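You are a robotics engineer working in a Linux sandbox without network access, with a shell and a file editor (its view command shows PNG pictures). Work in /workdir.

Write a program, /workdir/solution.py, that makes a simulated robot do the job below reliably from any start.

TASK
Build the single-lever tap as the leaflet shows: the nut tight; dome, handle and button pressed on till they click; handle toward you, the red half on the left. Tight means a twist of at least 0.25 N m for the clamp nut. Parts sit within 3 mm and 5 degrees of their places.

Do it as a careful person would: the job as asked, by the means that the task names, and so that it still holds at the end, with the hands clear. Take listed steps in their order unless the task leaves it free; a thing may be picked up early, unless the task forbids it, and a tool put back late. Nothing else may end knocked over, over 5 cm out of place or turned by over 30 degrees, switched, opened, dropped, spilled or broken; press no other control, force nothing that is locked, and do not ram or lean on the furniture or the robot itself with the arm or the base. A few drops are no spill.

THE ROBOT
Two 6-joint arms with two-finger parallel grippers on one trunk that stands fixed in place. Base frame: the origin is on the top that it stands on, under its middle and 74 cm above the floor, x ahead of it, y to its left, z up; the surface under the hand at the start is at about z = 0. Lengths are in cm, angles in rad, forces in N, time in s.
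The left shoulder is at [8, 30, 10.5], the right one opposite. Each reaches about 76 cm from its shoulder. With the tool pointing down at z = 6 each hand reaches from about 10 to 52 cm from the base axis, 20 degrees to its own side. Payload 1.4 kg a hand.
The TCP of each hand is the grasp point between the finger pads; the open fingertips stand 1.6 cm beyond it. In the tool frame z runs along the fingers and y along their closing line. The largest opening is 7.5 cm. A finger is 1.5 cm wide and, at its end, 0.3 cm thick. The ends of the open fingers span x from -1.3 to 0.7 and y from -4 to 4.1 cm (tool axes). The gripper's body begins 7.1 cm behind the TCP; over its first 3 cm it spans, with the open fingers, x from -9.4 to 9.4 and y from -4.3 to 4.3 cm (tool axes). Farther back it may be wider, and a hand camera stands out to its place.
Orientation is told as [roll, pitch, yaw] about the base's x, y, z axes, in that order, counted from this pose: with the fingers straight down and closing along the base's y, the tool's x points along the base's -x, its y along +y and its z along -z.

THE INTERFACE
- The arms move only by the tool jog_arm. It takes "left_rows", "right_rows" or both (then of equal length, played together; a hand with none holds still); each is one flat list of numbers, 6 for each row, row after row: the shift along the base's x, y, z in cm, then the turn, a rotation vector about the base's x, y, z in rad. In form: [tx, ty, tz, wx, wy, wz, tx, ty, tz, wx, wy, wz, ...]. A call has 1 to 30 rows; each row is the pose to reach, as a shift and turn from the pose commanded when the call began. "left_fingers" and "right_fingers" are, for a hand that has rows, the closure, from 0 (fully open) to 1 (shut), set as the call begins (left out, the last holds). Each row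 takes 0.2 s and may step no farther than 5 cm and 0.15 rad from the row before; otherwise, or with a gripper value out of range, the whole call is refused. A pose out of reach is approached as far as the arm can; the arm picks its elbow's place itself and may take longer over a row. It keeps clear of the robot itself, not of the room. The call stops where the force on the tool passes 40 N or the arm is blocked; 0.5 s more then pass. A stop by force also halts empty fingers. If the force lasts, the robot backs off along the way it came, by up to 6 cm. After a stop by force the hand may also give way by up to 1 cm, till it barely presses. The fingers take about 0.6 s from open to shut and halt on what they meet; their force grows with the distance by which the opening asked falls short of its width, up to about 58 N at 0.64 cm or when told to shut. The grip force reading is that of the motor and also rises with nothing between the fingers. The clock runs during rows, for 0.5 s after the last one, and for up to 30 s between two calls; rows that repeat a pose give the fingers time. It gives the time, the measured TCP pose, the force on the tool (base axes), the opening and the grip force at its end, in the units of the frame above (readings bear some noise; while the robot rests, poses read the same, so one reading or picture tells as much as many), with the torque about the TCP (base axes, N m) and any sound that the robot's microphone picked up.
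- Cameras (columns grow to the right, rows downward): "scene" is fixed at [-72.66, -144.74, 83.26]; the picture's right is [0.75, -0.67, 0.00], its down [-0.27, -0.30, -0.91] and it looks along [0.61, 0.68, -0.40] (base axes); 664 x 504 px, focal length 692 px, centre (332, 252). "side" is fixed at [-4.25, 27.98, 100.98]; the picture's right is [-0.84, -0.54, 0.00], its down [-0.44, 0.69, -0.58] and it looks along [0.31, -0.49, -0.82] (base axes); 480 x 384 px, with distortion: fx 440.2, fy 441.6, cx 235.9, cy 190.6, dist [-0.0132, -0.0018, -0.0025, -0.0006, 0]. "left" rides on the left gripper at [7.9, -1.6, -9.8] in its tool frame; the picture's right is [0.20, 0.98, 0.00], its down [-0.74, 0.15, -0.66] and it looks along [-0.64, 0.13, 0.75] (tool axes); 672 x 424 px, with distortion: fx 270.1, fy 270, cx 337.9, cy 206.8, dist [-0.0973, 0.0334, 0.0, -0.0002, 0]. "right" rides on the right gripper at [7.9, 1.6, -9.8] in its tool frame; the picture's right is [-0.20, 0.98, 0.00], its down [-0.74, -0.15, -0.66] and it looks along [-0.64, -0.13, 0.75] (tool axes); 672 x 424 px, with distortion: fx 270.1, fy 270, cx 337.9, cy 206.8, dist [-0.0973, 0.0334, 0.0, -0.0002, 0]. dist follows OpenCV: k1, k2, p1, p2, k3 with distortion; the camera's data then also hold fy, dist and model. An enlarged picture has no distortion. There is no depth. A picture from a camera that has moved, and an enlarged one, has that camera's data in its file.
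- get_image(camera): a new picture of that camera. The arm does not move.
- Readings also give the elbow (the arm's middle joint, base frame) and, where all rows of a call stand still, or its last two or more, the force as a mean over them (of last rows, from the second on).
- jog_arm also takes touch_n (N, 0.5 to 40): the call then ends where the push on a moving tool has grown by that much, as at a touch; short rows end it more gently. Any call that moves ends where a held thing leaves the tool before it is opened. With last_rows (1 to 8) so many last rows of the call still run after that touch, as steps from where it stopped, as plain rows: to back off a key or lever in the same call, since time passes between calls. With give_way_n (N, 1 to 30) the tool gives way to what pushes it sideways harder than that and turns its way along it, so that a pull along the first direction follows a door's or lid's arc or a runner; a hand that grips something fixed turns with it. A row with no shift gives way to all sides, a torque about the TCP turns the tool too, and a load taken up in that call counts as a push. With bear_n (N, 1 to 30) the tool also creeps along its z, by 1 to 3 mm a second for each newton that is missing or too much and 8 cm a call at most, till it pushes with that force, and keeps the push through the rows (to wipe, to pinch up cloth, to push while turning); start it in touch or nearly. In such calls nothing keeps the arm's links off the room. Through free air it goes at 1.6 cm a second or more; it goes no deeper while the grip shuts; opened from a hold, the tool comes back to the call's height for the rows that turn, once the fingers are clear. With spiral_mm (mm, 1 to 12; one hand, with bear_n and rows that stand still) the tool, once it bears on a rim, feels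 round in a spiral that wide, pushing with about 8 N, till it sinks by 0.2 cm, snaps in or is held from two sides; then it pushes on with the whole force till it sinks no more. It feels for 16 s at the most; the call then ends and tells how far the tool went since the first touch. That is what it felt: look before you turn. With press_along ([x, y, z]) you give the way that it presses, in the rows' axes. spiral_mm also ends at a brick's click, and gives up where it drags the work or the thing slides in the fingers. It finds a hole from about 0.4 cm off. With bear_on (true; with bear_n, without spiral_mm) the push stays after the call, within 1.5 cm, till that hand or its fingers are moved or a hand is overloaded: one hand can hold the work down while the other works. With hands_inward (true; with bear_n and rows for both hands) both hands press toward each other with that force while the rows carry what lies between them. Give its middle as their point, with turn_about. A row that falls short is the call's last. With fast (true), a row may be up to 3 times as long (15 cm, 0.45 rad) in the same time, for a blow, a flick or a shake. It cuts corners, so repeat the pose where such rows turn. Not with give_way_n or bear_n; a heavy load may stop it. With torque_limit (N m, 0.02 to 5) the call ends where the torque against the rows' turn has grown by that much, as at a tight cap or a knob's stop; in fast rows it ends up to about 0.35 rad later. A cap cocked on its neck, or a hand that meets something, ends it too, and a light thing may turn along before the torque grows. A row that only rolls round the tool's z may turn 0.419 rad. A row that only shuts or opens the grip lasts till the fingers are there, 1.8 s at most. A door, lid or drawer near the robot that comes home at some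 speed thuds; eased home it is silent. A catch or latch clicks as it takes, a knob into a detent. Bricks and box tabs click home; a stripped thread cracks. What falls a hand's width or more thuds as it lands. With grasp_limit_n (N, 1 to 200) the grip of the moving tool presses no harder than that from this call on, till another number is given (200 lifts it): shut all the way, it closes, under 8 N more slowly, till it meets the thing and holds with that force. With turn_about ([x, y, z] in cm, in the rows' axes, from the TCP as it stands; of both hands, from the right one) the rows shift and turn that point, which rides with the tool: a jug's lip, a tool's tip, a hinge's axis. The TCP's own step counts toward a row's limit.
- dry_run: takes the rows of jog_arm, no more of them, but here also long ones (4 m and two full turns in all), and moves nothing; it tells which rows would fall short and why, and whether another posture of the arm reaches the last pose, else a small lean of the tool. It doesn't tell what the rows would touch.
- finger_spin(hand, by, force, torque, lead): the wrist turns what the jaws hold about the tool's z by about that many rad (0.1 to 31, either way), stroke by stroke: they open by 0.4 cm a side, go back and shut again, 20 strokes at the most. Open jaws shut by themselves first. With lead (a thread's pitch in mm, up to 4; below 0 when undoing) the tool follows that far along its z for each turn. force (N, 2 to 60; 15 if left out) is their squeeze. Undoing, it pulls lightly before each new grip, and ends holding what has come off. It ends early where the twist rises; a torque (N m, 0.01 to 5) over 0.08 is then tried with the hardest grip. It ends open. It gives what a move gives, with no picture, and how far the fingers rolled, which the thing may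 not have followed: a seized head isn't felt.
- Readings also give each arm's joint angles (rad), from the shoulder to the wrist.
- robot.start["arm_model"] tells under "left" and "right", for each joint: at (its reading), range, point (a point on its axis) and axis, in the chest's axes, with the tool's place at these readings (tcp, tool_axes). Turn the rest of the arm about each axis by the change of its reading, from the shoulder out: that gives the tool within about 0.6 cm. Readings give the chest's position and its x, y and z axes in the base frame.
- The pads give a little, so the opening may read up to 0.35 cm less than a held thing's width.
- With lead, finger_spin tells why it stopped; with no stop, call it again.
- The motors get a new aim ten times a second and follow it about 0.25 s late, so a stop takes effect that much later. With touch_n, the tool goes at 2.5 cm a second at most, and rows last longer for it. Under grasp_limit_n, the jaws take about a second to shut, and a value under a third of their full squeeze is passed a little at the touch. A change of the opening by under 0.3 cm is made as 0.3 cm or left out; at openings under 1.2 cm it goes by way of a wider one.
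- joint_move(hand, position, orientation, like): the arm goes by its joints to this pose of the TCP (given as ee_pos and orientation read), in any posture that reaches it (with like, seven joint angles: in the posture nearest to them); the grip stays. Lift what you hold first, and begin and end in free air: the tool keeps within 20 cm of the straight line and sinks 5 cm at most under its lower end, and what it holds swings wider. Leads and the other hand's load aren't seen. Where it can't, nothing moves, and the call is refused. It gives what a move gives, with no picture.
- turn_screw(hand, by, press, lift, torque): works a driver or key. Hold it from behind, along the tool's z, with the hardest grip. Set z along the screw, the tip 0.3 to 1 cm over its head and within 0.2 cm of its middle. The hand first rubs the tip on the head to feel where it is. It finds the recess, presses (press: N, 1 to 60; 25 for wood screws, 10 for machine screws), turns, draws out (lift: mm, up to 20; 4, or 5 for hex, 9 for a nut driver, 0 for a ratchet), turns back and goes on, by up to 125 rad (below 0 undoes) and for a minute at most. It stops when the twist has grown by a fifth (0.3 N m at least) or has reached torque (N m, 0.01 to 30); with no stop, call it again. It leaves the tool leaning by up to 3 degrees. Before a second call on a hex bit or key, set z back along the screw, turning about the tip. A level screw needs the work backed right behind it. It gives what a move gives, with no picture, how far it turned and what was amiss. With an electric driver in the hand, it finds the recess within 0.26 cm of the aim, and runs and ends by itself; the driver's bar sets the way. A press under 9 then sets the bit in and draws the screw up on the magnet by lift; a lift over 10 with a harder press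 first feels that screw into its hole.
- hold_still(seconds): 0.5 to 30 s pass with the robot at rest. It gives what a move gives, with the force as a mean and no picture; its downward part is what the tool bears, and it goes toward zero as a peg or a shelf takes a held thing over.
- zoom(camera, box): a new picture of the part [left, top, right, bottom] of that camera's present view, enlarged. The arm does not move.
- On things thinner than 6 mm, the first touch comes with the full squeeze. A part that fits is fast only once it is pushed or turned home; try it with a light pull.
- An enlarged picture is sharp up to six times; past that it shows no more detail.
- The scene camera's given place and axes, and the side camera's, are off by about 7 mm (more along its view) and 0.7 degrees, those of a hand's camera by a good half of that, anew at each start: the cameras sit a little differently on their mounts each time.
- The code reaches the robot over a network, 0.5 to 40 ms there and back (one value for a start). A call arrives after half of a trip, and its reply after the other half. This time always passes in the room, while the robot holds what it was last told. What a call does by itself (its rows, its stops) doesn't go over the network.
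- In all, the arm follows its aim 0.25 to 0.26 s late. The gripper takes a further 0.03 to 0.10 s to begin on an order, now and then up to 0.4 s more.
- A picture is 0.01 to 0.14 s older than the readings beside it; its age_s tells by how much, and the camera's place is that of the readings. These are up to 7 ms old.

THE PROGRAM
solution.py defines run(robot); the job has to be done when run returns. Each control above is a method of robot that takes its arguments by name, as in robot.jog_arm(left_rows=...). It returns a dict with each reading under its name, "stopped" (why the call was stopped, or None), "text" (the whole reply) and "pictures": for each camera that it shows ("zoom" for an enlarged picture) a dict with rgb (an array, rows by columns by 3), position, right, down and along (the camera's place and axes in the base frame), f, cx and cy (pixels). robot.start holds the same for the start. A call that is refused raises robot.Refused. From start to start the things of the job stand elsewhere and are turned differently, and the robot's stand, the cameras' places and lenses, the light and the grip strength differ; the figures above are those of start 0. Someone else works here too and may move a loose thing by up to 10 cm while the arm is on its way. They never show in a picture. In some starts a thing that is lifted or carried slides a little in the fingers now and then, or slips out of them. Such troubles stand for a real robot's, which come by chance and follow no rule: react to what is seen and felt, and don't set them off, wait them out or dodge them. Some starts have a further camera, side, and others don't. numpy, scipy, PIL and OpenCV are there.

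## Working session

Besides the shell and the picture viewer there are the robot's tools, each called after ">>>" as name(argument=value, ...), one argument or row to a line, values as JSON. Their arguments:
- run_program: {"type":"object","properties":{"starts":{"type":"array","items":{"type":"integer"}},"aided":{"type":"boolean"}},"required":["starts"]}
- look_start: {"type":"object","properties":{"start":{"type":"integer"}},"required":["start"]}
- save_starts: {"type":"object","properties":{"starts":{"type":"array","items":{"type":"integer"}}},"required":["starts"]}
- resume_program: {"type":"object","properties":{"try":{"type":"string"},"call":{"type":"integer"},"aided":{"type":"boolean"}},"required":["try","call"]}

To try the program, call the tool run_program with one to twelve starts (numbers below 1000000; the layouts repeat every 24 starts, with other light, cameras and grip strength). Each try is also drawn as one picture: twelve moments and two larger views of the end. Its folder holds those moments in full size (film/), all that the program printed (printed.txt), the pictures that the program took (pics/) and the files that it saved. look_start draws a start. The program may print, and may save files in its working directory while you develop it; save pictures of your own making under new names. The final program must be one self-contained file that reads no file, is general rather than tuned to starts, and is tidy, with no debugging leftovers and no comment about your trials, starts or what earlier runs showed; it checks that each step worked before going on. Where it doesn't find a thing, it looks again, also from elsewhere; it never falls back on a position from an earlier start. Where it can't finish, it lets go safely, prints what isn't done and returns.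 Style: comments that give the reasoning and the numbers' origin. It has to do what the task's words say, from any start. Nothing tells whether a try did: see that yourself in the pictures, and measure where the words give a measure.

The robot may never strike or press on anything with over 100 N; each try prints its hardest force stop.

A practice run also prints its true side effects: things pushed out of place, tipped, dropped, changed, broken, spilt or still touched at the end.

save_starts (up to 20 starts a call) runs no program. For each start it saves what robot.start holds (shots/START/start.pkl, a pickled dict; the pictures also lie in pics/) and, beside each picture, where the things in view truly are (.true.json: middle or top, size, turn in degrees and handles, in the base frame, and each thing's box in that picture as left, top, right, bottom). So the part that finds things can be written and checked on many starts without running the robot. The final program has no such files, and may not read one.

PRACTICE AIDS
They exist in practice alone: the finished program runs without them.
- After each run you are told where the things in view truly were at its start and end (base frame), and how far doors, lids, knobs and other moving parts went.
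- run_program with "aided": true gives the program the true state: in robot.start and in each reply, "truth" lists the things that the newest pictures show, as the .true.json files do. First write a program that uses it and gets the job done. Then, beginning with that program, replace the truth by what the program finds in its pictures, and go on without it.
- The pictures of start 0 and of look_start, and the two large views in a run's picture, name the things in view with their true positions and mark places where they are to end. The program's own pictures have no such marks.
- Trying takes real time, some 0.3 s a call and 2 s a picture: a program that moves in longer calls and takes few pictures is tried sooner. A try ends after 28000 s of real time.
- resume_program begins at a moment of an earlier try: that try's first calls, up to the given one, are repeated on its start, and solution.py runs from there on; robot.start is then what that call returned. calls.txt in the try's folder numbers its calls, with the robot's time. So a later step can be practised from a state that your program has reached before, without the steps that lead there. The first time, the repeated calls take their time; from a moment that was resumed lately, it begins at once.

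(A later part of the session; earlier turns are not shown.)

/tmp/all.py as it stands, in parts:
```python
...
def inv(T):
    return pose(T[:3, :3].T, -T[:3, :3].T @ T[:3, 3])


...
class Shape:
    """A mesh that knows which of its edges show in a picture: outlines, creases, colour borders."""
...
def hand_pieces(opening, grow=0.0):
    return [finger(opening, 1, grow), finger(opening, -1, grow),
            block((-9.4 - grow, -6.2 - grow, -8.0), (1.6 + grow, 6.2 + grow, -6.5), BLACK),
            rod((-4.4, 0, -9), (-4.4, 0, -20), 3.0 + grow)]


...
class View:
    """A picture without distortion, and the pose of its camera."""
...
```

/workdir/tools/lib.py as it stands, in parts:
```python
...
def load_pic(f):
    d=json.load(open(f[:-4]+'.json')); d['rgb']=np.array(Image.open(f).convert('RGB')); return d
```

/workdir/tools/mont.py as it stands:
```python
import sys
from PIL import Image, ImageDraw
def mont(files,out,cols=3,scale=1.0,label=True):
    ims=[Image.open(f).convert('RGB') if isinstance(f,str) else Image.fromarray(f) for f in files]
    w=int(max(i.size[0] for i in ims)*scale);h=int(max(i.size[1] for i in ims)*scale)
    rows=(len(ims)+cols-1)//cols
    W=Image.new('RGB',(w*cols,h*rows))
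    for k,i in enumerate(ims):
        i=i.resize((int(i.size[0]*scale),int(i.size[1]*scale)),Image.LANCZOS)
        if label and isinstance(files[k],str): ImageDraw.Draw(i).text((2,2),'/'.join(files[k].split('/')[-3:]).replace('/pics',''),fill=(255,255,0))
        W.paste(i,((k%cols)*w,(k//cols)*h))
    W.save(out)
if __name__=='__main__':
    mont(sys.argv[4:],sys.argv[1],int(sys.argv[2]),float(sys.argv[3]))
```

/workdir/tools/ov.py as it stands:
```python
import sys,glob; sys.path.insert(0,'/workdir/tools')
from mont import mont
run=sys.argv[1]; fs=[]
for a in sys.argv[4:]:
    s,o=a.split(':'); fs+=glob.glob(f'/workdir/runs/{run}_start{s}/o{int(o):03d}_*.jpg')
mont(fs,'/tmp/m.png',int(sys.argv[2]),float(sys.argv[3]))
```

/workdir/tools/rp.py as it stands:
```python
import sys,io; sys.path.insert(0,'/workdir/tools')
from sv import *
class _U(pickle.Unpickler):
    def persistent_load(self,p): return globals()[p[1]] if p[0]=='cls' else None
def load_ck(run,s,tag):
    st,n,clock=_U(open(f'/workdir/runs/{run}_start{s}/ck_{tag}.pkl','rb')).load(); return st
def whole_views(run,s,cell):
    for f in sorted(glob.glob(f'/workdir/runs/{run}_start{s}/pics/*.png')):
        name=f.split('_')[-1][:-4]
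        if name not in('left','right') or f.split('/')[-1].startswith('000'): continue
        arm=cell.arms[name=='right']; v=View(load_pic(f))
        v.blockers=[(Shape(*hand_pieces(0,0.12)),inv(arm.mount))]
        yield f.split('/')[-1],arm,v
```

>>> run_program(
  starts=[35,36,38,39,40,43,44,45,46,47,53,55],
  aided=true,
)

```text
start 35: the program ran to its end; ended at 1005 s after 527 calls; force stops 0; side effects: none; picture: runs/036_start35/film.png
truly, at the start (base frame, cm): base ring middle [33.1, 23.6, 0.6], turned -166.0 degrees; glide ring middle [23.4, 9.3, 1.8], turned -3.0 degrees; tap spout middle [45.3, 9.1, 5.8], turned -180.0 degrees; glide ring middle [22.9, 0.3, 1.8], turned -3.0 degrees; tap cartridge middle [24.1, -11.1, 3.0], turned -106.0 degrees; clamp nut middle [17.3, -20.9, 1.3], turned 121.0 degrees; dome cover middle [35.3, -47.1, 1.8], turned 104.0 degrees; tap handle middle [36.4, -32.2, 1.7], turned -29.0 degrees; red and blue button middle [25.3, -30.8, 0.5], turned -167.0 degrees; single-lever tap leaflet middle [58.7, -26.6, 13.3], turned -96.0 degrees; peg board middle [45.3, 8.0, 2.9], turned -90.0 degrees; ribbed board middle [23.1, 4.8, 0.8], turned -93.0 degrees
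truly, at the end (base frame, cm): base ring middle [37.0, -15.5, 2.3], turned 147.0 degrees; glide ring middle [37.0, -15.5, 8.3], turned -22.0 degrees; tap spout middle [29.4, -15.5, 7.7], turned -90.0 degrees; glide ring middle [37.1, -15.5, 3.1], turned -7.0 degrees; tap cartridge middle [36.8, -15.5, 11.0], turned -91.0 degrees; clamp nut middle [37.0, -15.5, 10.5], turned 37.0 degrees; dome cover middle [37.0, -15.5, 10.4], turned 164.0 degrees; tap handle middle [33.8, -15.5, 14.4], turned -91.0 degrees; red and blue button middle [36.9, -15.5, 15.2], turned -91.0 degrees
The tap is built.

start 36: the program ran to its end; ended at 951 s after 541 calls; force stops 0; side effects: none; picture: runs/036_start36/film.png
truly, at the start (base frame, cm): base ring middle [38.6, 9.8, 0.6], turned 22.0 degrees; glide ring middle [56.9, 45.9, 1.8], turned -54.0 degrees; tap spout middle [33.5, 27.9, 2.2], turned 151.0 degrees; glide ring middle [49.6, 40.5, 1.8], turned -54.0 degrees; tap cartridge middle [46.7, 11.5, 3.0], turned -134.0 degrees; clamp nut middle [22.8, -1.8, 1.3], turned -147.0 degrees; dome cover middle [9.9, -7.2, 1.8], turned -45.0 degrees; tap handle middle [16.4, 15.4, 1.7], turned -69.0 degrees; red and blue button middle [11.6, 3.0, 0.5], turned 157.0 degrees; ribbed board middle [53.2, 43.2, 0.8], turned -144.0 degrees; peg board middle [62.6, 35.7, 2.9], turned -135.0 degrees; single-lever tap leaflet middle [64.1, 5.6, 13.3], turned -135.0 degrees
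truly, at the end (base frame, cm): base ring middle [36.5, 19.5, 2.3], turned 37.0 degrees; glide ring middle [36.4, 19.5, 8.3], turned -67.0 degrees; tap spout middle [31.1, 24.9, 7.7], turned -136.0 degrees; glide ring middle [36.5, 19.4, 3.1], turned -49.0 degrees; tap cartridge middle [36.2, 19.6, 11.0], turned -135.0 degrees; clamp nut middle [36.4, 19.4, 10.5], turned -123.0 degrees; dome cover middle [36.4, 19.4, 10.4], turned -146.0 degrees; tap handle middle [34.1, 21.7, 14.4], turned -134.0 degrees; red and blue button middle [36.3, 19.5, 15.2], turned -134.0 degrees; ribbed board middle [53.1, 43.2, 0.8], turned -143.0 degrees
The tap is built.

start 38: the program ran to its end; ended at 1218 s after 697 calls; force stops 0; side effects: none; picture: runs/036_start38/film.png
truly, at the start (base frame, cm): base ring middle [20.5, -16.8, 0.6], turned 155.0 degrees; glide ring middle [14.6, 18.8, 1.8], turned -31.0 degrees; tap spout middle [40.6, 25.7, 2.6], turned -132.0 degrees; glide ring middle [10.0, 11.0, 1.8], turned -31.0 degrees; tap cartridge middle [24.1, -37.1, 3.0], turned 39.0 degrees; clamp nut middle [45.6, -14.6, 1.3], turned 21.0 degrees; dome cover middle [37.9, -28.2, 1.8], turned 165.0 degrees; tap handle middle [54.0, -38.6, 1.7], turned 100.0 degrees; red and blue button middle [43.6, -45.4, 0.5], turned 15.0 degrees; peg board middle [39.5, 22.3, 2.9], turned -60.0 degrees; single-lever tap leaflet middle [61.4, -8.5, 13.3], turned -91.0 degrees; ribbed board middle [12.3, 14.9, 0.8], turned -121.0 degrees
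truly, at the end (base frame, cm): base ring middle [32.0, -10.4, 2.3], turned 173.0 degrees; glide ring middle [32.0, -10.5, 8.4], turned -136.0 degrees; tap spout middle [24.4, -10.6, 7.7], turned -89.0 degrees; glide ring middle [32.1, -10.5, 3.1], turned -44.0 degrees; tap cartridge middle [31.8, -10.5, 11.0], turned -90.0 degrees; clamp nut middle [32.0, -10.5, 10.5], turned 5.0 degrees; dome cover middle [32.0, -10.5, 10.4], turned -167.0 degrees; tap handle middle [28.9, -10.5, 14.4], turned -89.0 degrees; red and blue button middle [32.0, -10.5, 15.2], turned -90.0 degrees; ribbed board middle [12.3, 14.9, 0.8], turned -121.0 degrees; peg board middle [39.5, 22.3, 2.9], turned -60.0 degrees
spout: stopped in row 10 (right hand): the held thing left the tool; the commanded pose is now the measured one
The tap is built.

start 39: the program ran to its end; ended at 1128 s after 601 calls; force stops 0; side effects: none; picture: runs/036_start39/film.png
truly, at the start (base frame, cm): base ring middle [29.9, -1.9, 0.6], turned 94.0 degrees; glide ring middle [15.5, 13.4, 1.8], turned 12.0 degrees; tap spout middle [46.7, 30.6, 2.5], turned 93.0 degrees; glide ring middle [17.3, 4.6, 1.8], turned 12.0 degrees; tap cartridge middle [26.0, -22.3, 3.0], turned -49.0 degrees; clamp nut middle [51.4, -16.3, 1.3], turned 8.0 degrees; dome cover middle [34.6, -27.2, 1.8], turned -119.0 degrees; tap handle middle [16.1, -38.5, 1.7], turned -23.0 degrees; red and blue button middle [19.0, -55.3, 0.5], turned -176.0 degrees; peg board middle [41.3, 19.8, 2.9], turned -98.0 degrees; single-lever tap leaflet middle [66.2, -18.7, 13.3], turned -91.0 degrees; ribbed board middle [16.4, 9.0, 0.8], turned -78.0 degrees
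truly, at the end (base frame, cm): base ring middle [37.0, -15.5, 2.3], turned 65.0 degrees; glide ring middle [36.9, -15.5, 8.3], turned -37.0 degrees; tap spout middle [29.4, -15.5, 7.7], turned -90.0 degrees; glide ring middle [37.0, -15.5, 3.1], turned -12.0 degrees; tap cartridge middle [36.8, -15.5, 11.0], turned -90.0 degrees; clamp nut middle [37.0, -15.5, 10.5], turned 45.0 degrees; dome cover middle [37.0, -15.5, 10.4], turned -137.0 degrees; tap handle middle [33.8, -15.5, 14.4], turned -90.0 degrees; red and blue button middle [36.9, -15.5, 15.2], turned -91.0 degrees; ribbed board middle [17.2, 9.7, 0.8], turned -52.0 degrees; peg board middle [41.3, 19.8, 2.9], turned -98.0 degrees
nut: the nut isn't where it was
nut: the nut isn't where it was
nut: the nut isn't where it was
handle: stopped in row 9 (right hand): the held thing left the tool; the commanded pose is now the measured one
The tap is built.

start 40: the program ran to its end; ended at 1047 s after 628 calls; force stops 0; side effects: none; picture: runs/036_start40/film.png
truly, at the start (base frame, cm): base ring middle [25.8, -9.5, 0.6], turned 8.0 degrees; glide ring middle [14.7, 18.2, 1.8], turned 33.0 degrees; tap spout middle [42.4, 39.0, 2.8], turned -88.0 degrees; glide ring middle [19.5, 10.6, 1.8], turned 33.0 degrees; tap cartridge middle [55.3, -33.8, 3.0], turned 113.0 degrees; clamp nut middle [28.2, -18.2, 1.3], turned 127.0 degrees; dome cover middle [24.5, -33.0, 1.8], turned -174.0 degrees; tap handle middle [42.0, -24.3, 1.7], turned 95.0 degrees; red and blue button middle [24.0, -40.0, 0.5], turned 69.0 degrees; peg board middle [40.6, 30.4, 2.9], turned -88.0 degrees; ribbed board middle [17.1, 14.4, 0.8], turned -57.0 degrees; single-lever tap leaflet middle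 [59.1, 4.5, 13.3], turned -97.0 degrees
truly, at the end (base frame, cm): base ring middle [37.0, -5.6, 2.3], turned 8.0 degrees; glide ring middle [37.0, -5.5, 8.3], turned -21.0 degrees; tap spout middle [29.4, -5.6, 7.7], turned -89.0 degrees; glide ring middle [37.1, -5.5, 3.1], turned 17.0 degrees; tap cartridge middle [36.9, -5.5, 11.0], turned -90.0 degrees; clamp nut middle [37.0, -5.5, 10.5], turned 129.0 degrees; dome cover middle [37.0, -5.5, 10.4], turned -157.0 degrees; tap handle middle [33.9, -5.5, 14.4], turned -90.0 degrees; red and blue button middle [37.0, -5.5, 15.2], turned -90.0 degrees; ribbed board middle [17.5, 14.5, 0.8], turned -44.0 degrees; peg board middle [40.6, 30.4, 2.9], turned -88.0 degrees
handle: the handle doesn't slide on
The tap is built.

start 43: the program ran to its end; ended at 934 s after 500 calls; force stops 0; side effects: none; picture: runs/036_start43/film.png
truly, at the start (base frame, cm): base ring middle [26.4, 27.2, 0.6], turned 165.0 degrees; glide ring middle [28.7, 49.3, 1.8], turned -35.0 degrees; tap spout middle [17.9, 12.3, 2.6], turned -52.0 degrees; glide ring middle [23.5, 41.9, 1.8], turned -35.0 degrees; tap cartridge middle [20.5, -2.5, 3.0], turned 179.0 degrees; clamp nut middle [44.8, -5.6, 1.3], turned -108.0 degrees; dome cover middle [56.0, -16.6, 1.8], turned -126.0 degrees; tap handle middle [44.9, 16.4, 1.7], turned 177.0 degrees; red and blue button middle [29.9, -5.5, 0.5], turned 91.0 degrees; peg board middle [44.0, 44.5, 2.9], turned -90.0 degrees; ribbed board middle [26.1, 45.6, 0.8], turned -125.0 degrees; single-lever tap leaflet middle [64.0, 14.2, 13.3], turned -91.0 degrees
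truly, at the end (base frame, cm): base ring middle [37.0, 14.5, 2.3], turned 143.0 degrees; glide ring middle [37.0, 14.5, 3.1], turned -60.0 degrees; tap spout middle [29.4, 14.4, 7.7], turned -89.0 degrees; glide ring middle [37.0, 14.5, 8.3], turned -52.0 degrees; tap cartridge middle [36.8, 14.5, 11.0], turned -90.0 degrees; clamp nut middle [37.0, 14.5, 10.5], turned -117.0 degrees; dome cover middle [37.0, 14.5, 10.4], turned -116.0 degrees; tap handle middle [33.8, 14.6, 14.4], turned -91.0 degrees; red and blue button middle [36.9, 14.5, 15.2], turned -90.0 degrees; ribbed board middle [26.1, 45.6, 0.8], turned -125.0 degrees; peg board middle [44.0, 44.5, 2.9], turned -90.0 degrees
button: the button isn't where it was
The tap is built.

start 44: the program ran to its end; ended at 889 s after 503 calls; force stops 0; side effects: none; picture: runs/036_start44/film.png
truly, at the start (base frame, cm): base ring middle [24.3, 27.9, 0.6], turned 141.0 degrees; glide ring middle [45.3, 50.4, 1.8], turned -41.0 degrees; tap spout middle [60.3, 34.5, 5.8], turned 163.0 degrees; glide ring middle [39.5, 43.5, 1.8], turned -41.0 degrees; tap cartridge middle [19.5, -0.1, 3.0], turned 35.0 degrees; clamp nut middle [19.7, 20.1, 1.3], turned 139.0 degrees; dome cover middle [4.4, 10.3, 1.8], turned 47.0 degrees; tap handle middle [30.7, 2.0, 1.7], turned 0.0 degrees; red and blue button middle [25.2, 8.7, 0.5], turned 155.0 degrees; ribbed board middle [42.4, 46.9, 0.8], turned -131.0 degrees; peg board middle [60.0, 33.4, 2.9], turned -107.0 degrees; single-lever tap leaflet middle [55.3, -0.2, 13.3], turned -135.0 degrees
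truly, at the end (base frame, cm): base ring middle [36.5, 19.4, 2.3], turned 172.0 degrees; glide ring middle [36.4, 19.5, 8.4], turned -65.0 degrees; tap spout middle [31.1, 24.9, 7.7], turned -136.0 degrees; glide ring middle [36.5, 19.5, 3.1], turned -50.0 degrees; tap cartridge middle [36.3, 19.5, 11.0], turned -135.0 degrees; clamp nut middle [36.4, 19.4, 10.5], turned 90.0 degrees; dome cover middle [36.4, 19.4, 10.4], turned 172.0 degrees; tap handle middle [34.2, 21.7, 14.4], turned -136.0 degrees; red and blue button middle [36.4, 19.4, 15.2], turned -136.0 degrees; ribbed board middle [42.3, 46.9, 0.8], turned -129.0 degrees; single-lever tap leaflet middle [55.3, -0.2, 13.3], turned -135.0 degrees
dome: stopped in row 5 (left hand): the arm was blocked; the commanded pose is now the measured one
The tap is built.

start 45: the program ran to its end; ended at 1011 s after 549 calls; force stops 0; side effects: none; picture: runs/036_start45/film.png
truly, at the start (base frame, cm): base ring middle [25.0, 11.7, 0.6], turned 87.0 degrees; glide ring middle [21.7, 36.4, 1.8], turned -9.0 degrees; tap spout middle [46.6, 7.9, 2.6], turned -18.0 degrees; glide ring middle [20.2, 27.5, 1.8], turned -9.0 degrees; tap cartridge middle [28.0, 19.2, 3.0], turned -83.0 degrees; clamp nut middle [54.8, -26.0, 1.3], turned 172.0 degrees; dome cover middle [41.3, -20.5, 1.8], turned 167.0 degrees; tap handle middle [52.3, 27.2, 1.7], turned -179.0 degrees; red and blue button middle [22.4, 18.6, 0.5], turned -16.0 degrees; peg board middle [44.0, 44.5, 2.9], turned -90.0 degrees; ribbed board middle [21.0, 32.0, 0.8], turned -99.0 degrees; single-lever tap leaflet middle [65.9, 14.5, 13.3], turned -90.0 degrees
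truly, at the end (base frame, cm): base ring middle [37.0, 14.5, 2.3], turned 100.0 degrees; glide ring middle [37.1, 14.5, 3.1], turned -22.0 degrees; tap spout middle [29.4, 14.5, 7.7], turned -90.0 degrees; glide ring middle [37.0, 14.5, 8.4], turned 21.0 degrees; tap cartridge middle [36.8, 14.5, 11.0], turned -91.0 degrees; clamp nut middle [37.0, 14.5, 10.5], turned 158.0 degrees; dome cover middle [37.0, 14.5, 10.4], turned -98.0 degrees; tap handle middle [33.9, 14.5, 14.4], turned -89.0 degrees; red and blue button middle [37.0, 14.5, 15.2], turned -90.0 degrees; ribbed board middle [21.0, 32.0, 0.8], turned -100.0 degrees; peg board middle [44.0, 44.5, 2.9], turned -90.0 degrees
The tap is built.

start 46: the program ran to its end; ended at 883 s after 1029 calls; force stops 0; side effects: none; picture: runs/036_start46/film.png
truly, at the start (base frame, cm): base ring middle [45.0, 33.3, 0.6], turned 26.0 degrees; glide ring middle [39.0, 45.8, 1.8], turned -62.0 degrees; tap spout middle [65.1, 39.2, 3.2], turned -145.0 degrees; glide ring middle [31.0, 41.6, 1.8], turned -62.0 degrees; tap cartridge middle [7.2, -11.0, 3.0], turned 104.0 degrees; clamp nut middle [19.3, 23.2, 1.3], turned 143.0 degrees; dome cover middle [17.4, 10.0, 1.8], turned 166.0 degrees; tap handle middle [29.1, 10.8, 1.7], turned -138.0 degrees; red and blue button middle [12.1, -8.6, 0.5], turned -133.0 degrees; ribbed board middle [35.0, 43.7, 0.8], turned -152.0 degrees; peg board middle [62.9, 45.3, 2.9], turned -153.0 degrees; single-lever tap leaflet middle [50.5, 1.5, 13.3], turned -130.0 degrees
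truly, at the end (base frame, cm): base ring middle [32.9, 23.0, 2.3], turned 8.0 degrees; glide ring middle [32.9, 23.0, 8.3], turned -67.0 degrees; tap spout middle [27.6, 28.5, 7.7], turned -136.0 degrees; glide ring middle [32.9, 22.9, 3.1], turned -52.0 degrees; tap cartridge middle [32.7, 23.1, 11.0], turned -135.0 degrees; clamp nut middle [32.9, 23.0, 10.5], turned 82.0 degrees; dome cover middle [32.9, 23.0, 10.4], turned -150.0 degrees; tap handle middle [30.7, 25.3, 14.4], turned -137.0 degrees; red and blue button middle [32.8, 23.0, 15.2], turned -136.0 degrees; ribbed board middle [35.0, 43.7, 0.8], turned -152.0 degrees; single-lever tap leaflet middle [50.5, 1.5, 13.3], turned -130.0 degrees
button: the fingers didn't shut on the button
The tap is built.

start 47: the program ran to its end; ended at 1029 s after 599 calls; force stops 0; side effects: none; picture: runs/036_start47/film.png
truly, at the start (base frame, cm): base ring middle [27.2, -9.1, 0.6], turned 55.0 degrees; glide ring middle [18.7, 26.1, 1.8], turned 37.0 degrees; tap spout middle [43.3, 27.3, 3.3], turned 6.0 degrees; glide ring middle [24.2, 19.0, 1.8], turned 37.0 degrees; tap cartridge middle [38.8, -27.1, 3.0], turned -70.0 degrees; clamp nut middle [46.2, -21.9, 1.3], turned 71.0 degrees; dome cover middle [29.7, -22.5, 1.8], turned 137.0 degrees; tap handle middle [51.5, -36.9, 1.7], turned -3.0 degrees; red and blue button middle [51.8, -15.3, 0.5], turned 8.0 degrees; peg board middle [46.1, 20.9, 2.9], turned -92.0 degrees; ribbed board middle [21.4, 22.6, 0.8], turned -53.0 degrees; single-lever tap leaflet middle [65.6, -4.0, 13.3], turned -87.0 degrees
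truly, at the end (base frame, cm): base ring middle [37.0, -5.5, 2.3], turned 44.0 degrees; glide ring middle [37.0, -5.5, 8.4], turned -10.0 degrees; tap spout middle [29.4, -5.6, 7.7], turned -89.0 degrees; glide ring middle [37.0, -5.6, 3.1], turned -8.0 degrees; tap cartridge middle [36.8, -5.5, 11.0], turned -90.0 degrees; clamp nut middle [37.0, -5.5, 10.5], turned 74.0 degrees; dome cover middle [37.0, -5.5, 10.4], turned 149.0 degrees; tap handle middle [33.9, -5.5, 14.4], turned -91.0 degrees; red and blue button middle [37.0, -5.5, 15.2], turned -91.0 degrees; ribbed board middle [21.6, 22.4, 0.8], turned -52.0 degrees
handle: the handle doesn't slide on
The tap is built.

start 53: the program ran to its end; ended at 1070 s after 592 calls; force stops 0; side effects: none; picture: runs/036_start53/film.png
truly, at the start (base frame, cm): base ring middle [25.4, -7.8, 0.6], turned -132.0 degrees; glide ring middle [18.1, 22.8, 1.8], turned -8.0 degrees; tap spout middle [55.9, 37.5, 2.0], turned 167.0 degrees; glide ring middle [16.8, 13.9, 1.8], turned -8.0 degrees; tap cartridge middle [37.3, -36.0, 3.0], turned 142.0 degrees; clamp nut middle [32.6, -22.1, 1.3], turned -57.0 degrees; dome cover middle [44.7, -20.9, 1.8], turned -33.0 degrees; tap handle middle [48.5, 5.2, 1.7], turned -58.0 degrees; red and blue button middle [31.3, -15.9, 0.5], turned -98.0 degrees; peg board middle [50.2, 25.4, 2.9], turned -90.0 degrees; ribbed board middle [17.5, 18.4, 0.8], turned -98.0 degrees; single-lever tap leaflet middle [66.4, -7.6, 13.3], turned -91.0 degrees
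truly, at the end (base frame, cm): base ring middle [37.0, -5.5, 2.3], turned -134.0 degrees; glide ring middle [37.0, -5.5, 8.4], turned -68.0 degrees; tap spout middle [29.4, -5.6, 7.7], turned -90.0 degrees; glide ring middle [37.1, -5.5, 3.1], turned 9.0 degrees; tap cartridge middle [36.8, -5.5, 11.0], turned -91.0 degrees; clamp nut middle [37.0, -5.5, 10.5], turned -56.0 degrees; dome cover middle [37.0, -5.5, 10.4], turned -7.0 degrees; tap handle middle [33.9, -5.5, 14.4], turned -91.0 degrees; red and blue button middle [37.0, -5.5, 15.2], turned -91.0 degrees; ribbed board middle [17.5, 18.4, 0.8], turned -98.0 degrees
handle: the handle doesn't slide on
The tap is built.

start 55: the program ran to its end; ended at 197 s after 707 calls; force stops 0; side effects: none; picture: runs/036_start55/film.png
truly, at the start (base frame, cm): base ring middle [2.3, -15.7, 0.6], turned -159.0 degrees; glide ring middle [11.8, -3.2, 1.8], turned 53.0 degrees; tap spout middle [23.8, -27.0, 2.6], turned -112.0 degrees; glide ring middle [19.1, -8.6, 1.8], turned 53.0 degrees; tap cartridge middle [50.5, -28.1, 3.0], turned -65.0 degrees; clamp nut middle [39.9, -43.7, 1.3], turned -60.0 degrees; dome cover middle [66.8, -51.8, 1.8], turned -165.0 degrees; tap handle middle [46.2, -58.3, 1.7], turned -59.0 degrees; red and blue button middle [42.0, -32.4, 0.5], turned 75.0 degrees; single-lever tap leaflet middle [55.9, -10.9, 13.3], turned -39.0 degrees; peg board middle [20.8, 6.0, 2.9], turned -45.0 degrees; ribbed board middle [15.5, -5.9, 0.8], turned -37.0 degrees
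truly, at the end (base frame, cm): base ring middle [2.3, -15.7, 0.6], turned -159.0 degrees; glide ring middle [11.8, -3.2, 1.8], turned 53.0 degrees; tap spout middle [23.8, -27.0, 2.6], turned -112.0 degrees; glide ring middle [19.1, -8.6, 1.8], turned 53.0 degrees; tap cartridge middle [50.5, -28.1, 3.0], turned -65.0 degrees; clamp nut middle [39.9, -43.7, 1.3], turned -60.0 degrees; dome cover middle [66.8, -51.8, 1.8], turned -165.0 degrees; tap handle middle [46.2, -58.3, 1.7], turned -59.0 degrees; red and blue button middle [42.0, -32.4, 0.5], turned 75.0 degrees; peg board middle [20.8, 6.0, 2.9], turned -45.0 degrees; ribbed board middle [15.5, -5.9, 0.8], turned -37.0 degrees
base ring: the hand doesn't get to its place
base ring: no hand can get at the base ring
base ring: no hand can get at the base ring
base ring: no hand can get at the base ring
base ring: no hand can get at the base ring
base ring: no hand can get at the base ring
base ring: no hand can get at the base ring
base ring: no hand can get at the base ring
base ring: no hand can get at the base ring
Not done: the base ring isn't fitted; the glide ring isn't fitted; the spout isn't fitted; the glide ring isn't fitted; the cartridge isn't fitted; the nut isn't fitted; the dome isn't fitted; the handle isn't fitted; the button isn't fitted.
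```

```bash
cd /workdir; for s in 40 47 53; do echo "## $s"; awk '/===== advance handle/,/SETBACK/' runs/036_start$s/out.txt | grep -v "CHECK\|plan \|SCAN\|view \|steady\|fit tap" | cut -c1-150 | sed -n '/GRIP/,$p' | head -40; done
```

```text
## 40
[488 767s] GRIP handle right cost 4.7 VIA lean 0.36 open 6.3 at [ 38.25 -24.33] target 
[491 774s] located handle off 0.20 [ 38.28 -24.14  -0.01]
[491 774s]    TRUE tap handle [42.0, -24.3, 1.7] yaw 95.0 tilt 0 [0.0, 3.4]
[494 782s] gripped True 4.38 59.9 [0.2  0.16 2.08 0.6  1.77 0.57] [ 0.06 -0.03  0.01  0.13 -0.2   0.04]
[496 785s]    fit handle score 0.87 n 113 surprise 1 [ 0.12 -0.06 -0.03  0.16  0.64  0.29]  o164
[496 785s]    TRUE tap handle [41.7, -24.4, 6.4] yaw 95.0 tilt 1 [4.6, 8.2]
[496 785s] PUT_DOWN handle
[496 785s] place [ 28.   -23.09  -0.1 ] tilt 0.00 yaw 1.57 tool lean 0.37
[498 791s]    fit handle score 0.86 n 116 surprise 1 [ 0.06  0.1  -0.02 -0.62  0.22  0.24]  o165
[498 791s]    TRUE tap handle [28.8, -20.4, 6.7] yaw 180.0 tilt 1 [4.9, 8.5]
[502 802s] LET_GO handle [ 28.27 -23.03   0.08]
[507 811s] located handle off 0.01 [ 28.35 -23.22  -0.  ]
[507 811s]    TRUE tap handle [28.6, -20.2, 1.7] yaw -179.0 tilt 0 [0.0, 3.4]
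[507 811s] GRIP handle right cost 1.7 final lean 0.36 open 6.3 at [ 28.35 -23.22] target [-0.  -0.  12.7  0. ]
[510 817s] located handle off 0.08 [ 28.33 -23.15  -0.01]
[510 817s]    TRUE tap handle [28.6, -20.2, 1.7] yaw -179.0 tilt 0 [0.0, 3.4]
[513 825s] gripped True 4.37 60.0 [ 0.37 -0.09  2.33  0.84  1.92  1.36] [-0.04 -0.03 -0.04  0.11  0.25 -0.1 ]
[515 828s]    fit handle score 0.63 n 151 surprise 1 [-0.04  0.07  0.05 -0.55 -0.19 -0.29]  o167
[515 828s]    fit handle score 0.74 n 151 surprise 1 [ 0.15 -0.31 -0.23  0.68  0.5   3.13]  o168
[515 828s]    TRUE tap handle [28.5, -20.3, 6.6] yaw 180.0 tilt 0 [4.8, 8.3]
[515 828s] APPROACH handle
[517 832s]    fit handle score 0.74 n 152 surprise 1 [-0.03 -0.05  0.03 -0.16  0.66  0.54]  o169
[517 832s]    fit handle score 0.76 n 153 surprise 1 [-0.19 -0.15  0.16 -1.58  2.01  2.54]  o170
[517 832s]    TRUE tap handle [33.7, -6.1, 20.2] yaw -85.0 tilt 4 [18.1, 22.4]
[520 836s]    fit handle score 0.61 n 268 surprise 4 [-0.03 -0.09  0.05 -0.36  0.91  0.64]  o172
[520 836s]    fit handle score 0.61 n 270 surprise 4 [-0.05 -0.14  0.18  1.24 -2.54 -2.79]  o173
[520 836s]   see z 15.32 [ 0.   -0.02 -0.31  1.13  0.24] F [0.5, -0.7, -0.1] M [0.03, 0.03, -0.04] op 4.37
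[520 836s] done approach False
[520 836s]    TRUE tap handle [33.6, -5.9, 17.5] yaw -85.0 tilt 4 [15.4, 19.7]
[520 836s] SLIDE_ON handle 14.0
[522 840s]    fit handle score 0.60 n 270 surprise 5 [-0.04 -0.11  0.06 -0.67  0.97  0.69]  o175
[522 840s]    fit handle score 0.62 n 268 surprise 4 [-0.14 -0.18  0.14 -1.61  1.56  1.6 ]  o176
[522 840s]   see z 14.38 [ 0.02 -0.06 -0.36 -0.02 -0.15] F [-1.0, -0.5, -2.1] M [0.02, -0.01, 0.01] op 4.37
[523 844s]   play to 13.90 F 4 turn 0.00: z 13.73 [-0.19 -0.13 -0.33  0.67  0.1 ] F [-1.3, -0.5, 2.1] M [0.0, -0.01, 0.01] op 4.37
[524 844s]    fit handle score 0.60 n 269 surprise 4 [-0.05 -0.12  0.07 -0.67  0.88  0.55]  o178
[524 844s]    fit handle score 0.65 n 273 surprise 4 [-0.15 -0.19  0.14 -1.59  1.42  1.4 ]  o179
[524 844s]   see z 13.78 [-0.2  -0.07 -0.29  0.41  0.01] F [-1.3, -0.5, 2.1] M [0.0, -0.01, 0.01] op 4.37
[526 848s]    fit handle score 0.62 n 267 surprise 5 [-0.04 -0.11  0.06 -0.64  0.93  0.66]  o181
[526 848s]    fit handle score 0.61 n 270 surprise 4 [-0.04 -0.14  0.17  1.31 -2.6  -2.96]  o182
[526 848s]   see z 14.13 [ 0.02 -0.08 -0.1   0.24  0.2 ] F [1.2, 1.0, -1.4] M [0.02, 0.02, 0.0] op 4.36
## 47
[478 796s] GRIP handle right cost 2.6 final lean 0.48 open 6.3 at [ 52.94 -33.9 ] target [-0.   0.  12.7  0. ]
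[481 802s] located handle off 0.02 [ 52.94 -33.89  -0.01]
[481 802s]    TRUE tap handle [51.5, -36.9, 1.7] yaw -3.0 tilt 0 [0.0, 3.4]
[484 810s] gripped True 4.38 58.9 [-0.19  0.8   1.11  1.22  1.05 -1.45] [ 0.07 -0.02  0.08  0.14  0.14  0.07]
[486 814s]    fit handle score 0.76 n 136 surprise 2 [ 0.    0.01 -0.21 -0.65  0.48  0.27]  o233
[486 814s]    TRUE tap handle [51.2, -37.0, 6.4] yaw -3.0 tilt 0 [4.7, 8.1]
[486 814s] APPROACH handle
[488 820s]    fit handle score 0.66 n 137 surprise 3 [ 0.06 -0.01 -0.24  0.19  0.4  -0.17]  o234
[488 820s]    fit handle score 0.79 n 141 surprise 1 [ 0.34 -0.09 -0.39 -0.19 -0.86  2.37]  o235
[488 820s]    TRUE tap handle [33.9, -5.6, 19.9] yaw -90.0 tilt 1 [18.0, 21.7]
[491 824s]    fit handle score 0.73 n 259 surprise 1 [ 0.04 -0.02 -0.    0.2  -0.57  0.32]  o237
[491 824s]    fit handle score 0.73 n 260 surprise 1 [-0.09 -0.01 -0.04  1.55  4.16 -4.2 ]  o238
[491 824s]   see z 15.51 [ 0.09 -0.16 -0.93  0.04  0.39] F [-0.8, -0.9, -2.0] M [0.0, -0.04, 0.02] op 4.38
[491 824s] done approach False
[491 824s]    TRUE tap handle [33.7, -5.4, 17.4] yaw -93.0 tilt 1 [15.6, 19.3]
[491 824s] SLIDE_ON handle 14.0
[493 827s]    fit handle score 0.74 n 262 surprise 1 [ 0.04 -0.02 -0.    0.13 -0.57  0.32]  o240
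[493 827s]    fit handle score 0.76 n 261 surprise 1 [-0.08 -0.01 -0.05  1.43  4.18 -4.02]  o241
[493 827s]   see z 14.22 [ 0.04  0.05 -0.11  0.05  0.11] F [1.7, 0.3, -0.7] M [-0.01, 0.01, -0.02] op 4.38
[494 831s]   play to 13.90 F 4 turn 0.00: z 13.81 [-0.14 -0.12 -0.09  0.17 -0.1 ] F [-1.3, -2.0, 1.2] M [0.01, -0.06, -0.03] op 4.38
[495 831s]    fit handle score 0.80 n 259 surprise 1 [ 0.02 -0.01  0.    0.18 -0.77  0.51]  o243
[495 831s]   see z 13.83 [-0.17 -0.07  0.07 -0.06  0.07] F [-1.3, -2.0, 1.2] M [0.01, -0.06, -0.03] op 4.38
[497 835s]    fit handle score 0.74 n 262 surprise 1 [ 0.03 -0.02 -0.    0.09 -0.65  0.33]  o245
[497 835s]    fit handle score 0.74 n 260 surprise 0 [ 0.05 -0.03 -0.01 -0.04 -0.76  0.49]  o246
[497 835s]   see z 14.37 [ 0.01 -0.02  0.15 -0.08 -0.27] F [-1.0, -0.1, -1.0] M [-0.02, 0.07, 0.0] op 4.38
[498 839s]   play to 13.73 F 4 turn 0.00: z 13.84 [-0.02 -0.03  0.24  0.01  0.01] F [0.1, -0.5, 2.9] M [0.0, -0.03, -0.03] op 4.38
[499 839s]    fit handle score 0.78 n 261 surprise 1 [ 0.04 -0.02 -0.    0.16 -0.66  0.29]  o248
[499 839s]   see z 13.85 [ 0.01  0.01  0.42 -0.05 -0.03] F [0.1, -0.5, 2.9] M [0.0, -0.03, -0.03] op 4.38
[501 843s]    fit handle score 0.74 n 258 surprise 1 [ 0.03 -0.02 -0.    0.12 -0.66  0.27]  o250
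[501 843s]    fit handle score 0.76 n 259 surprise 1 [-0.1  -0.01 -0.03  1.45  4.12 -4.16]  o251
[501 843s]   see z 14.38 [-0.05 -0.09 -0.25  0.08  0.15] F [-0.6, 0.0, -1.6] M [0.0, -0.03, 0.01] op 4.38
[503 847s]    fit handle score 0.78 n 260 surprise 1 [ 0.03 -0.02 -0.    0.14 -0.61  0.22]  o253
[503 847s]   see z 14.26 [ 0.08  0.04  0.18 -0.05  0.02] F [-0.4, 0.8, -1.4] M [-0.01, -0.02, 0.0] op 4.38
[505 850s]    fit handle score 0.80 n 262 surprise 1 [ 0.03 -0.02  0.    0.13 -0.67  0.25]  o255
[505 850s]   see z 14.07 [-0.11  0.04 -0.25 -0.01  0.07] F [-2.9, -3.0, -4.1] M [0.0, 0.04, 0.01] op 4.38
[507 854s]    fit handle score 0.73 n 257 surprise 1 [ 0.04 -0.03 -0.01  0.08 -0.65  0.25]  o257
[507 854s]    fit handle score 0.75 n 258 surprise 0 [ 0.05 -0.03 -0.01  0.01 -0.71  0.32]  o258
[507 854s]   see z 14.29 [ 0.16 -0.02  0.17 -0.02 -0.11] F [-0.4, 0.1, -1.1] M [-0.03, -0.02, -0.05] op 4.38
[509 857s]    fit handle score 0.74 n 261 surprise 1 [ 0.02 -0.02  0.    0.13 -0.62  0.15]  o260
[509 857s]    fit handle score 0.73 n 260 surprise 1 [-0.11 -0.   -0.03  1.54  4.2  -4.28]  o261
## 53
[457 813s] GRIP handle right cost 2.5 final lean 0.60 open 6.3 at [53.02 -0.54] target [-0.   0.  12.7 -0. ]
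[460 819s] located handle off 0.25 [52.76 -0.51 -0.01]
[460 819s]    TRUE tap handle [50.3, -1.6, 1.7] yaw -50.0 tilt 0 [0.0, 3.4]
[463 827s] gripped True 4.39 52.1 [ 0.52  0.79  1.2   0.59  1.3  -0.33] [ 0.14  0.04 -0.13 -0.11 -0.25 -0.04]
[465 831s]    fit handle score 0.82 n 100 surprise 2 [-0.03 -0.03 -0.18 -0.49  0.33 -0.1 ]  o175
[465 831s]    TRUE tap handle [50.0, -1.9, 6.3] yaw -51.0 tilt 1 [4.5, 8.2]
[465 831s] APPROACH handle
[467 834s]    fit handle score 0.88 n 99 surprise 1 [-0.04 -0.01 -0.18 -0.15  0.56  0.07]  o176
[467 834s]    TRUE tap handle [34.2, -5.4, 19.8] yaw -90.0 tilt 1 [17.9, 21.6]
[470 838s]    fit handle score 0.75 n 214 surprise 2 [-0.03  0.01 -0.18 -0.02  0.55  0.16]  o178
[470 838s]   see z 15.50 [ 0.05  0.16 -0.57 -0.17  0.28] F [-0.6, 0.1, -1.4] M [0.03, -0.01, 0.0] op 4.39
[470 838s] done approach False
[470 838s]    TRUE tap handle [34.1, -5.3, 17.1] yaw -90.0 tilt 1 [15.3, 18.9]
[470 838s] SLIDE_ON handle 14.0
[472 842s]    fit handle score 0.75 n 213 surprise 2 [-0.03  0.01 -0.18 -0.02  0.54  0.21]  o180
[472 842s]    fit handle score 0.72 n 214 surprise 0 [-0.02  0.02 -0.18 -0.03  0.53  0.2 ]  o181
[472 842s]   see z 14.40 [-0.06 -0.02 -0.16  0.01 -0.02] F [1.4, 0.2, -1.7] M [0.04, 0.0, 0.03] op 4.39
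[473 846s]   play to 13.90 F 4 turn 0.00: z 14.01 [ 0.08 -0.14  0.11 -0.03 -0.09] F [0.1, 1.3, 4.5] M [-0.01, -0.03, -0.01] op 4.39
[474 846s]    fit handle score 0.74 n 214 surprise 2 [-0.02  0.01 -0.18  0.01  0.53  0.19]  o183
[474 846s]    fit handle score 0.75 n 214 surprise 0 [-0.02  0.02 -0.18  0.    0.53  0.22]  o184
[474 846s]   see z 14.05 [ 0.11 -0.05  0.21 -0.07 -0.1 ] F [0.1, 1.3, 4.5] M [-0.01, -0.03, -0.01] op 4.39
[476 850s]    fit handle score 0.72 n 212 surprise 4 [ 0.15  0.05 -0.21 -0.18  0.84 -0.23]  o186
[476 850s]    fit handle score 0.61 n 185 surprise 0 [ 0.14  0.05 -0.22 -0.    0.24 -0.33]  o187
[476 850s]   see z 14.29 [ 0.23 -0.16 -0.16  0.31 -0.7 ] F [-0.7, -0.6, -1.9] M [-0.02, -0.05, -0.03] op 4.39
[478 853s]    fit handle score 0.75 n 222 surprise 2 [-0.04  0.   -0.18 -0.04  0.56  0.2 ]  o189
[478 853s]   see z 14.45 [-0.25 -0.03 -0.01 -0.34  0.61] F [-0.2, -1.1, -2.0] M [0.04, 0.02, 0.01] op 4.39
[480 857s]    fit handle score 0.74 n 214 surprise 2 [-0.02  0.01 -0.18 -0.01  0.51  0.22]  o191
[480 857s]    fit handle score 0.76 n 216 surprise 0 [-0.02  0.02 -0.18 -0.02  0.52  0.26]  o192
[480 857s]   see z 14.57 [ 0.01  0.02 -0.16 -0.2  -0.  ] F [-0.8, 0.5, -0.9] M [0.01, 0.01, 0.0] op 4.39
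[481 861s]   play to 13.95 F 4 turn 0.00: z 14.00 [0.   0.09 0.4  0.06 0.04] F [-1.2, -2.6, 0.9] M [0.0, -0.03, 0.04] op 4.39
[482 861s]    fit handle score 0.73 n 213 surprise 4 [ 0.15  0.05 -0.21 -0.24  0.91 -0.14]  o194
[482 861s]    fit handle score 0.60 n 215 surprise 1 [ 0.03  0.04 -0.2  -0.09  0.16 -0.04]  o195
[482 861s]   see z 14.05 [ 0.25  0.1   0.17  0.4  -0.34] F [-1.2, -2.6, 0.9] M [0.0, -0.03, 0.04] op 4.39
[484 865s]    fit handle score 0.74 n 216 surprise 2 [-0.02  0.01 -0.18 -0.02  0.59  0.25]  o197
[484 865s]    fit handle score 0.73 n 217 surprise 0 [-0.03  0.02 -0.18 -0.02  0.59  0.27]  o198
[484 865s]   see z 14.41 [-0.14  0.05  0.4  -0.3   0.5 ] F [-0.2, 0.6, -1.0] M [-0.03, -0.02, 0.01] op 4.39
[486 869s]    fit handle score 0.72 n 215 surprise 2 [-0.03  0.01 -0.18 -0.03  0.6   0.27]  o200
[486 869s]    fit handle score 0.72 n 215 surprise 0 [-0.04  0.01 -0.18 -0.06  0.6   0.29]  o201
[486 869s]   see z 14.37 [-0.06 -0.08 -0.14  0.2  -0.05] F [0.7, -0.3, -1.3] M [0.0, 0.0, -0.02] op 4.39
[488 872s]    fit handle score 0.72 n 214 surprise 3 [ 0.15  0.05 -0.21 -0.22  0.88 -0.16]  o203
```

```bash
cd /workdir; python tools/ov.py 036 3 0.95 40:167 40:168 40:172 47:234 47:240 53:189
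```

```text
(no output)
```

View /tmp/m.png

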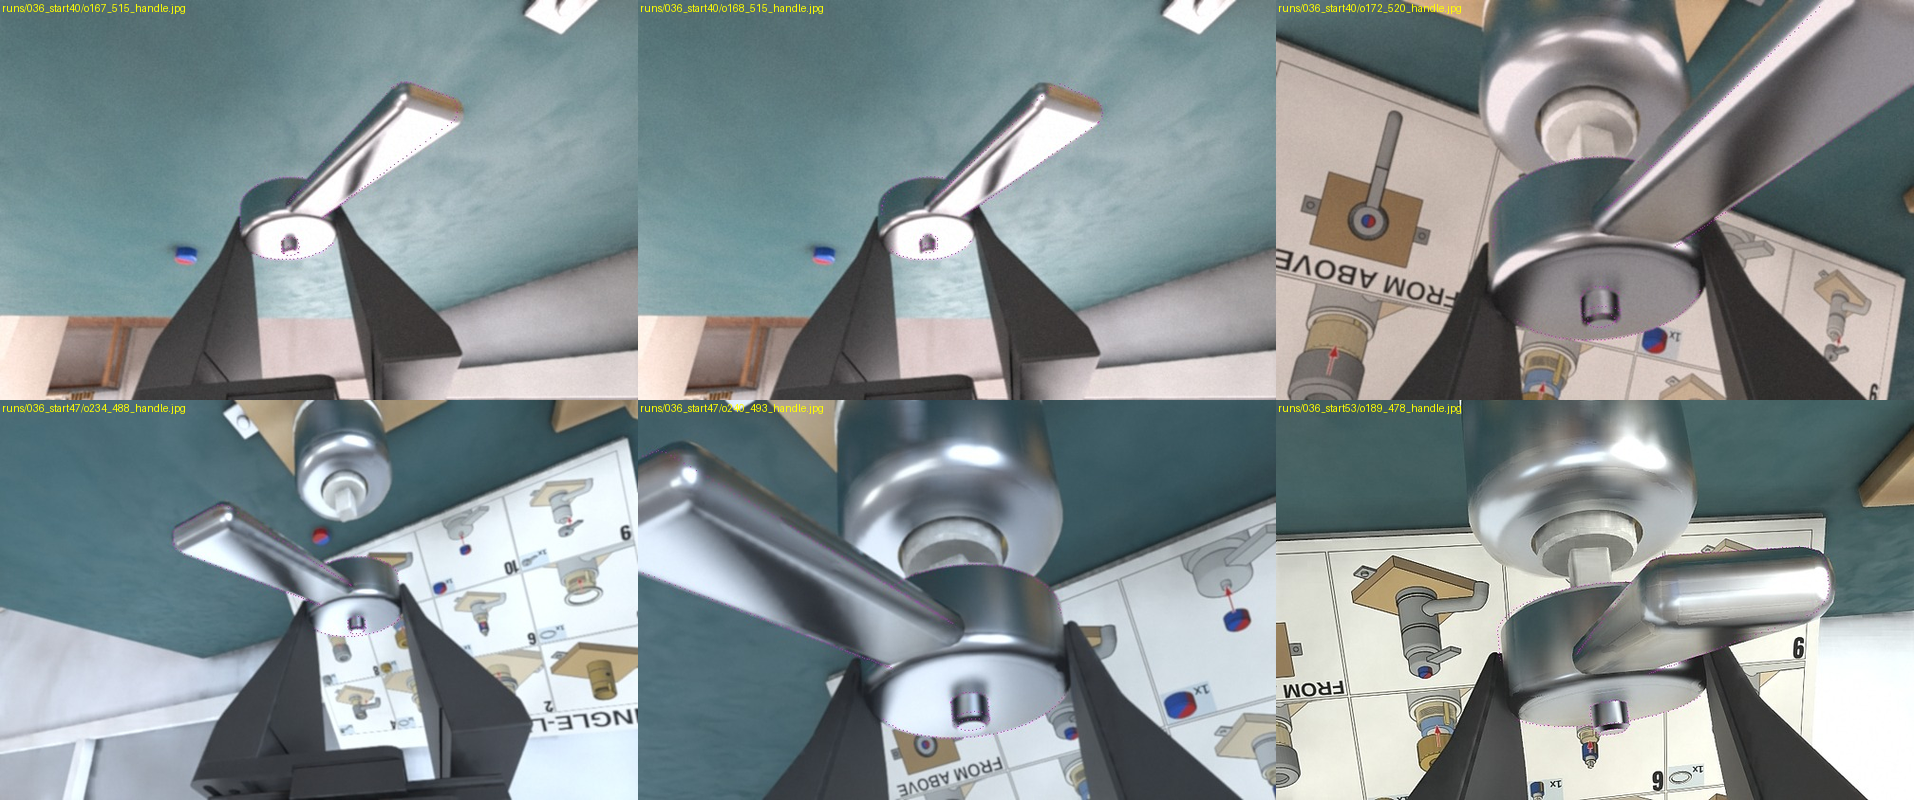

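```bash
cd /workdir; ls runs/036_start40/pics | sed -n 300,306p; grep -h -A12 '"tap handle"' shots/0/pics/000_scene.true.json | tr -d ' \n' | cut -c1-400; echo; cat > tools/bundle.py <<'E'
"""in-hand pictures of a kind, with the pose in camera axes"""
import sys,re; sys.path.insert(0,'/workdir/tools')
from rp import *
def in_hand_views(kind,runs,per=3):
    out=[]
    for d in runs:
        run,s=d.split('/')[-1].split('_start')
        try: cell=load_ck(run,s,'p1')['cell']; W=[json.loads(l) for l in open(d+'/weigh.txt')]
        except Exception: continue
        L=open(d+'/out.txt').read().splitlines(); got=[]; g=None
        for i,l in enumerate(L):
            n=int(l[1:].split()[0]) if l.startswith('[') else 0
            if 'gripped True' in l: g=n; op=float(l.split()[4])
            if 'LET_GO' in l or 'SETBACK' in l: g=None
            if g and 'fit %s score'%kind in l and not any(n==x[0] for x in got):
                w=[w for w in W if w['kind']==kind and w['n']>g]
                if w: got.append((n,g,op,w[0]))
        for g in sorted({x[1] for x in got}):
            for n,_,op,w in [x for x in got if x[1]==g][:per]:
                f=glob.glob(f'{d}/pics/{n:03d}_zoom*.png')
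                if not f: continue
                arm=cell.arms[w['arm']=='right']; v=View(load_pic(f[0]),arm.mount)
                v.blockers=[(Shape(*hand_pieces(op,0.12)),inv(arm.mount))]
                out.append(dict(name=f'{run}_{s}_{n}',grip=f'{run}_{s}_{g}',view=v,T=np.array(w['in_hand'])))
    return out
E
cat > /tmp/t4.py <<'E'
import sys; sys.path.insert(0,'/workdir/tools')
from bundle import *
V=in_hand_views('handle',sorted(glob.glob('/workdir/runs/036_*')+glob.glob('/workdir/runs/029_*')),4)
print(len(V),len({v['grip'] for v in V}))
ims=[]
for v in V:
    if v['view'].f>600 and v['name'].split('_')[1] in('53','40','47','39') and len(ims)<4 and v['grip'] not in [i[0] for i in ims]: ims.append((v['grip'],v['view'].rgb))
cv2.imwrite('/tmp/m.png',cv2.resize(np.vstack([np.hstack([i[1] for i in ims[:2]]),np.hstack([i[1] for i in ims[2:]])]),None,fx=1.2,fy=1.2)[...,::-1])
E
python /tmp/t4.py
```

```text
593_zoom.png
595_zoom.json
595_zoom.png
597_zoom.json
597_zoom.png
599_zoom.json
599_zoom.png
{"time_s":0.0,"things":[{"name":"basering","centre":[28.4,-24.1,0.6],"size":[5.6,5.6,1.1],"yaw":-95.0,"tilt":0,"foot_top_z":[0.0,1.1],"box":[302,301,325,315]},{"name":"glidering","centre":[18.0,5.1,1.8],"size":[5.3,5.3,0.4],"yaw":-12.0,"tilt":0,"foot_top_z":[1.6,2.0],"box":[205,275,226,285]},{"name":"tapspout","centre":[48.3,15.0,2.0],"size":[5.3,20.5,9.0],"yaw":94.0,"tilt":90,"foot_top_z":[-1.7,5

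25 16
```

```bash
cd /workdir; python - <<'E'
import json,glob
seen=set()
for f in glob.glob('shots/0/pics/*.true.json'):
    for t in json.load(open(f))['things']:
        if t['name'] not in seen: seen.add(t['name']); print(t['name'],t['size'],t['foot_top_z'])
E
grep -n "fit handle" runs/036_start53/out.txt | head -8 | cut -c1-60; grep -n "zoom" runs/036_start53/calls.txt | sed -n '/^46[0-9]/p' | cut -c1-60; ls runs/036_start53/pics | grep "^46.*png"
```

```text
base ring [5.6, 5.6, 1.1] [0.0, 1.1]
glide ring [5.3, 5.3, 0.4] [1.6, 2.0]
tap spout [5.3, 20.5, 9.0] [-1.7, 5.6]
tap cartridge [3.5, 3.7, 6.0] [0.0, 6.0]
clamp nut [4.7, 4.7, 2.6] [0.0, 2.6]
dome cover [5.4, 5.4, 3.6] [0.0, 3.6]
tap handle [4.5, 10.7, 3.4] [0.0, 3.4]
red and blue button [2.0, 2.0, 1.0] [0.0, 1.0]
single-lever tap leaflet [42.0, 19.3, 26.5] [0.0, 26.5]
peg board [22.0, 9.0, 5.8] [0.0, 5.8]
ribbed board [17.0, 7.0, 1.6] [0.0, 1.6]
13:[11 6s]    fit handle score 0.94 n 240 surprise 0 [ 0.01 
14:[12 6s]    fit handle score 0.59 n 194 surprise 3 [-2.02 
615:[417 743s]    fit handle score 0.81 n 173 surprise 1 [-0
616:[418 743s]    fit handle score 0.37 n 180 surprise 0 [ 0
706:[465 831s]    fit handle score 0.82 n 100 surprise 2 [-0
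709:[467 834s]    fit handle score 0.88 n 99 surprise 1 [-0.
713:[470 838s]    fit handle score 0.75 n 214 surprise 2 [-0
720:[472 842s]    fit handle score 0.75 n 213 surprise 2 [-0
460:460 818.7 s zoom
465:465 830.7 s zoom
467:467 834.3 s zoom
468:468 834.4 s zoom
465_zoom.png
467_right.png
468_zoom.png
469_zoom.png
```

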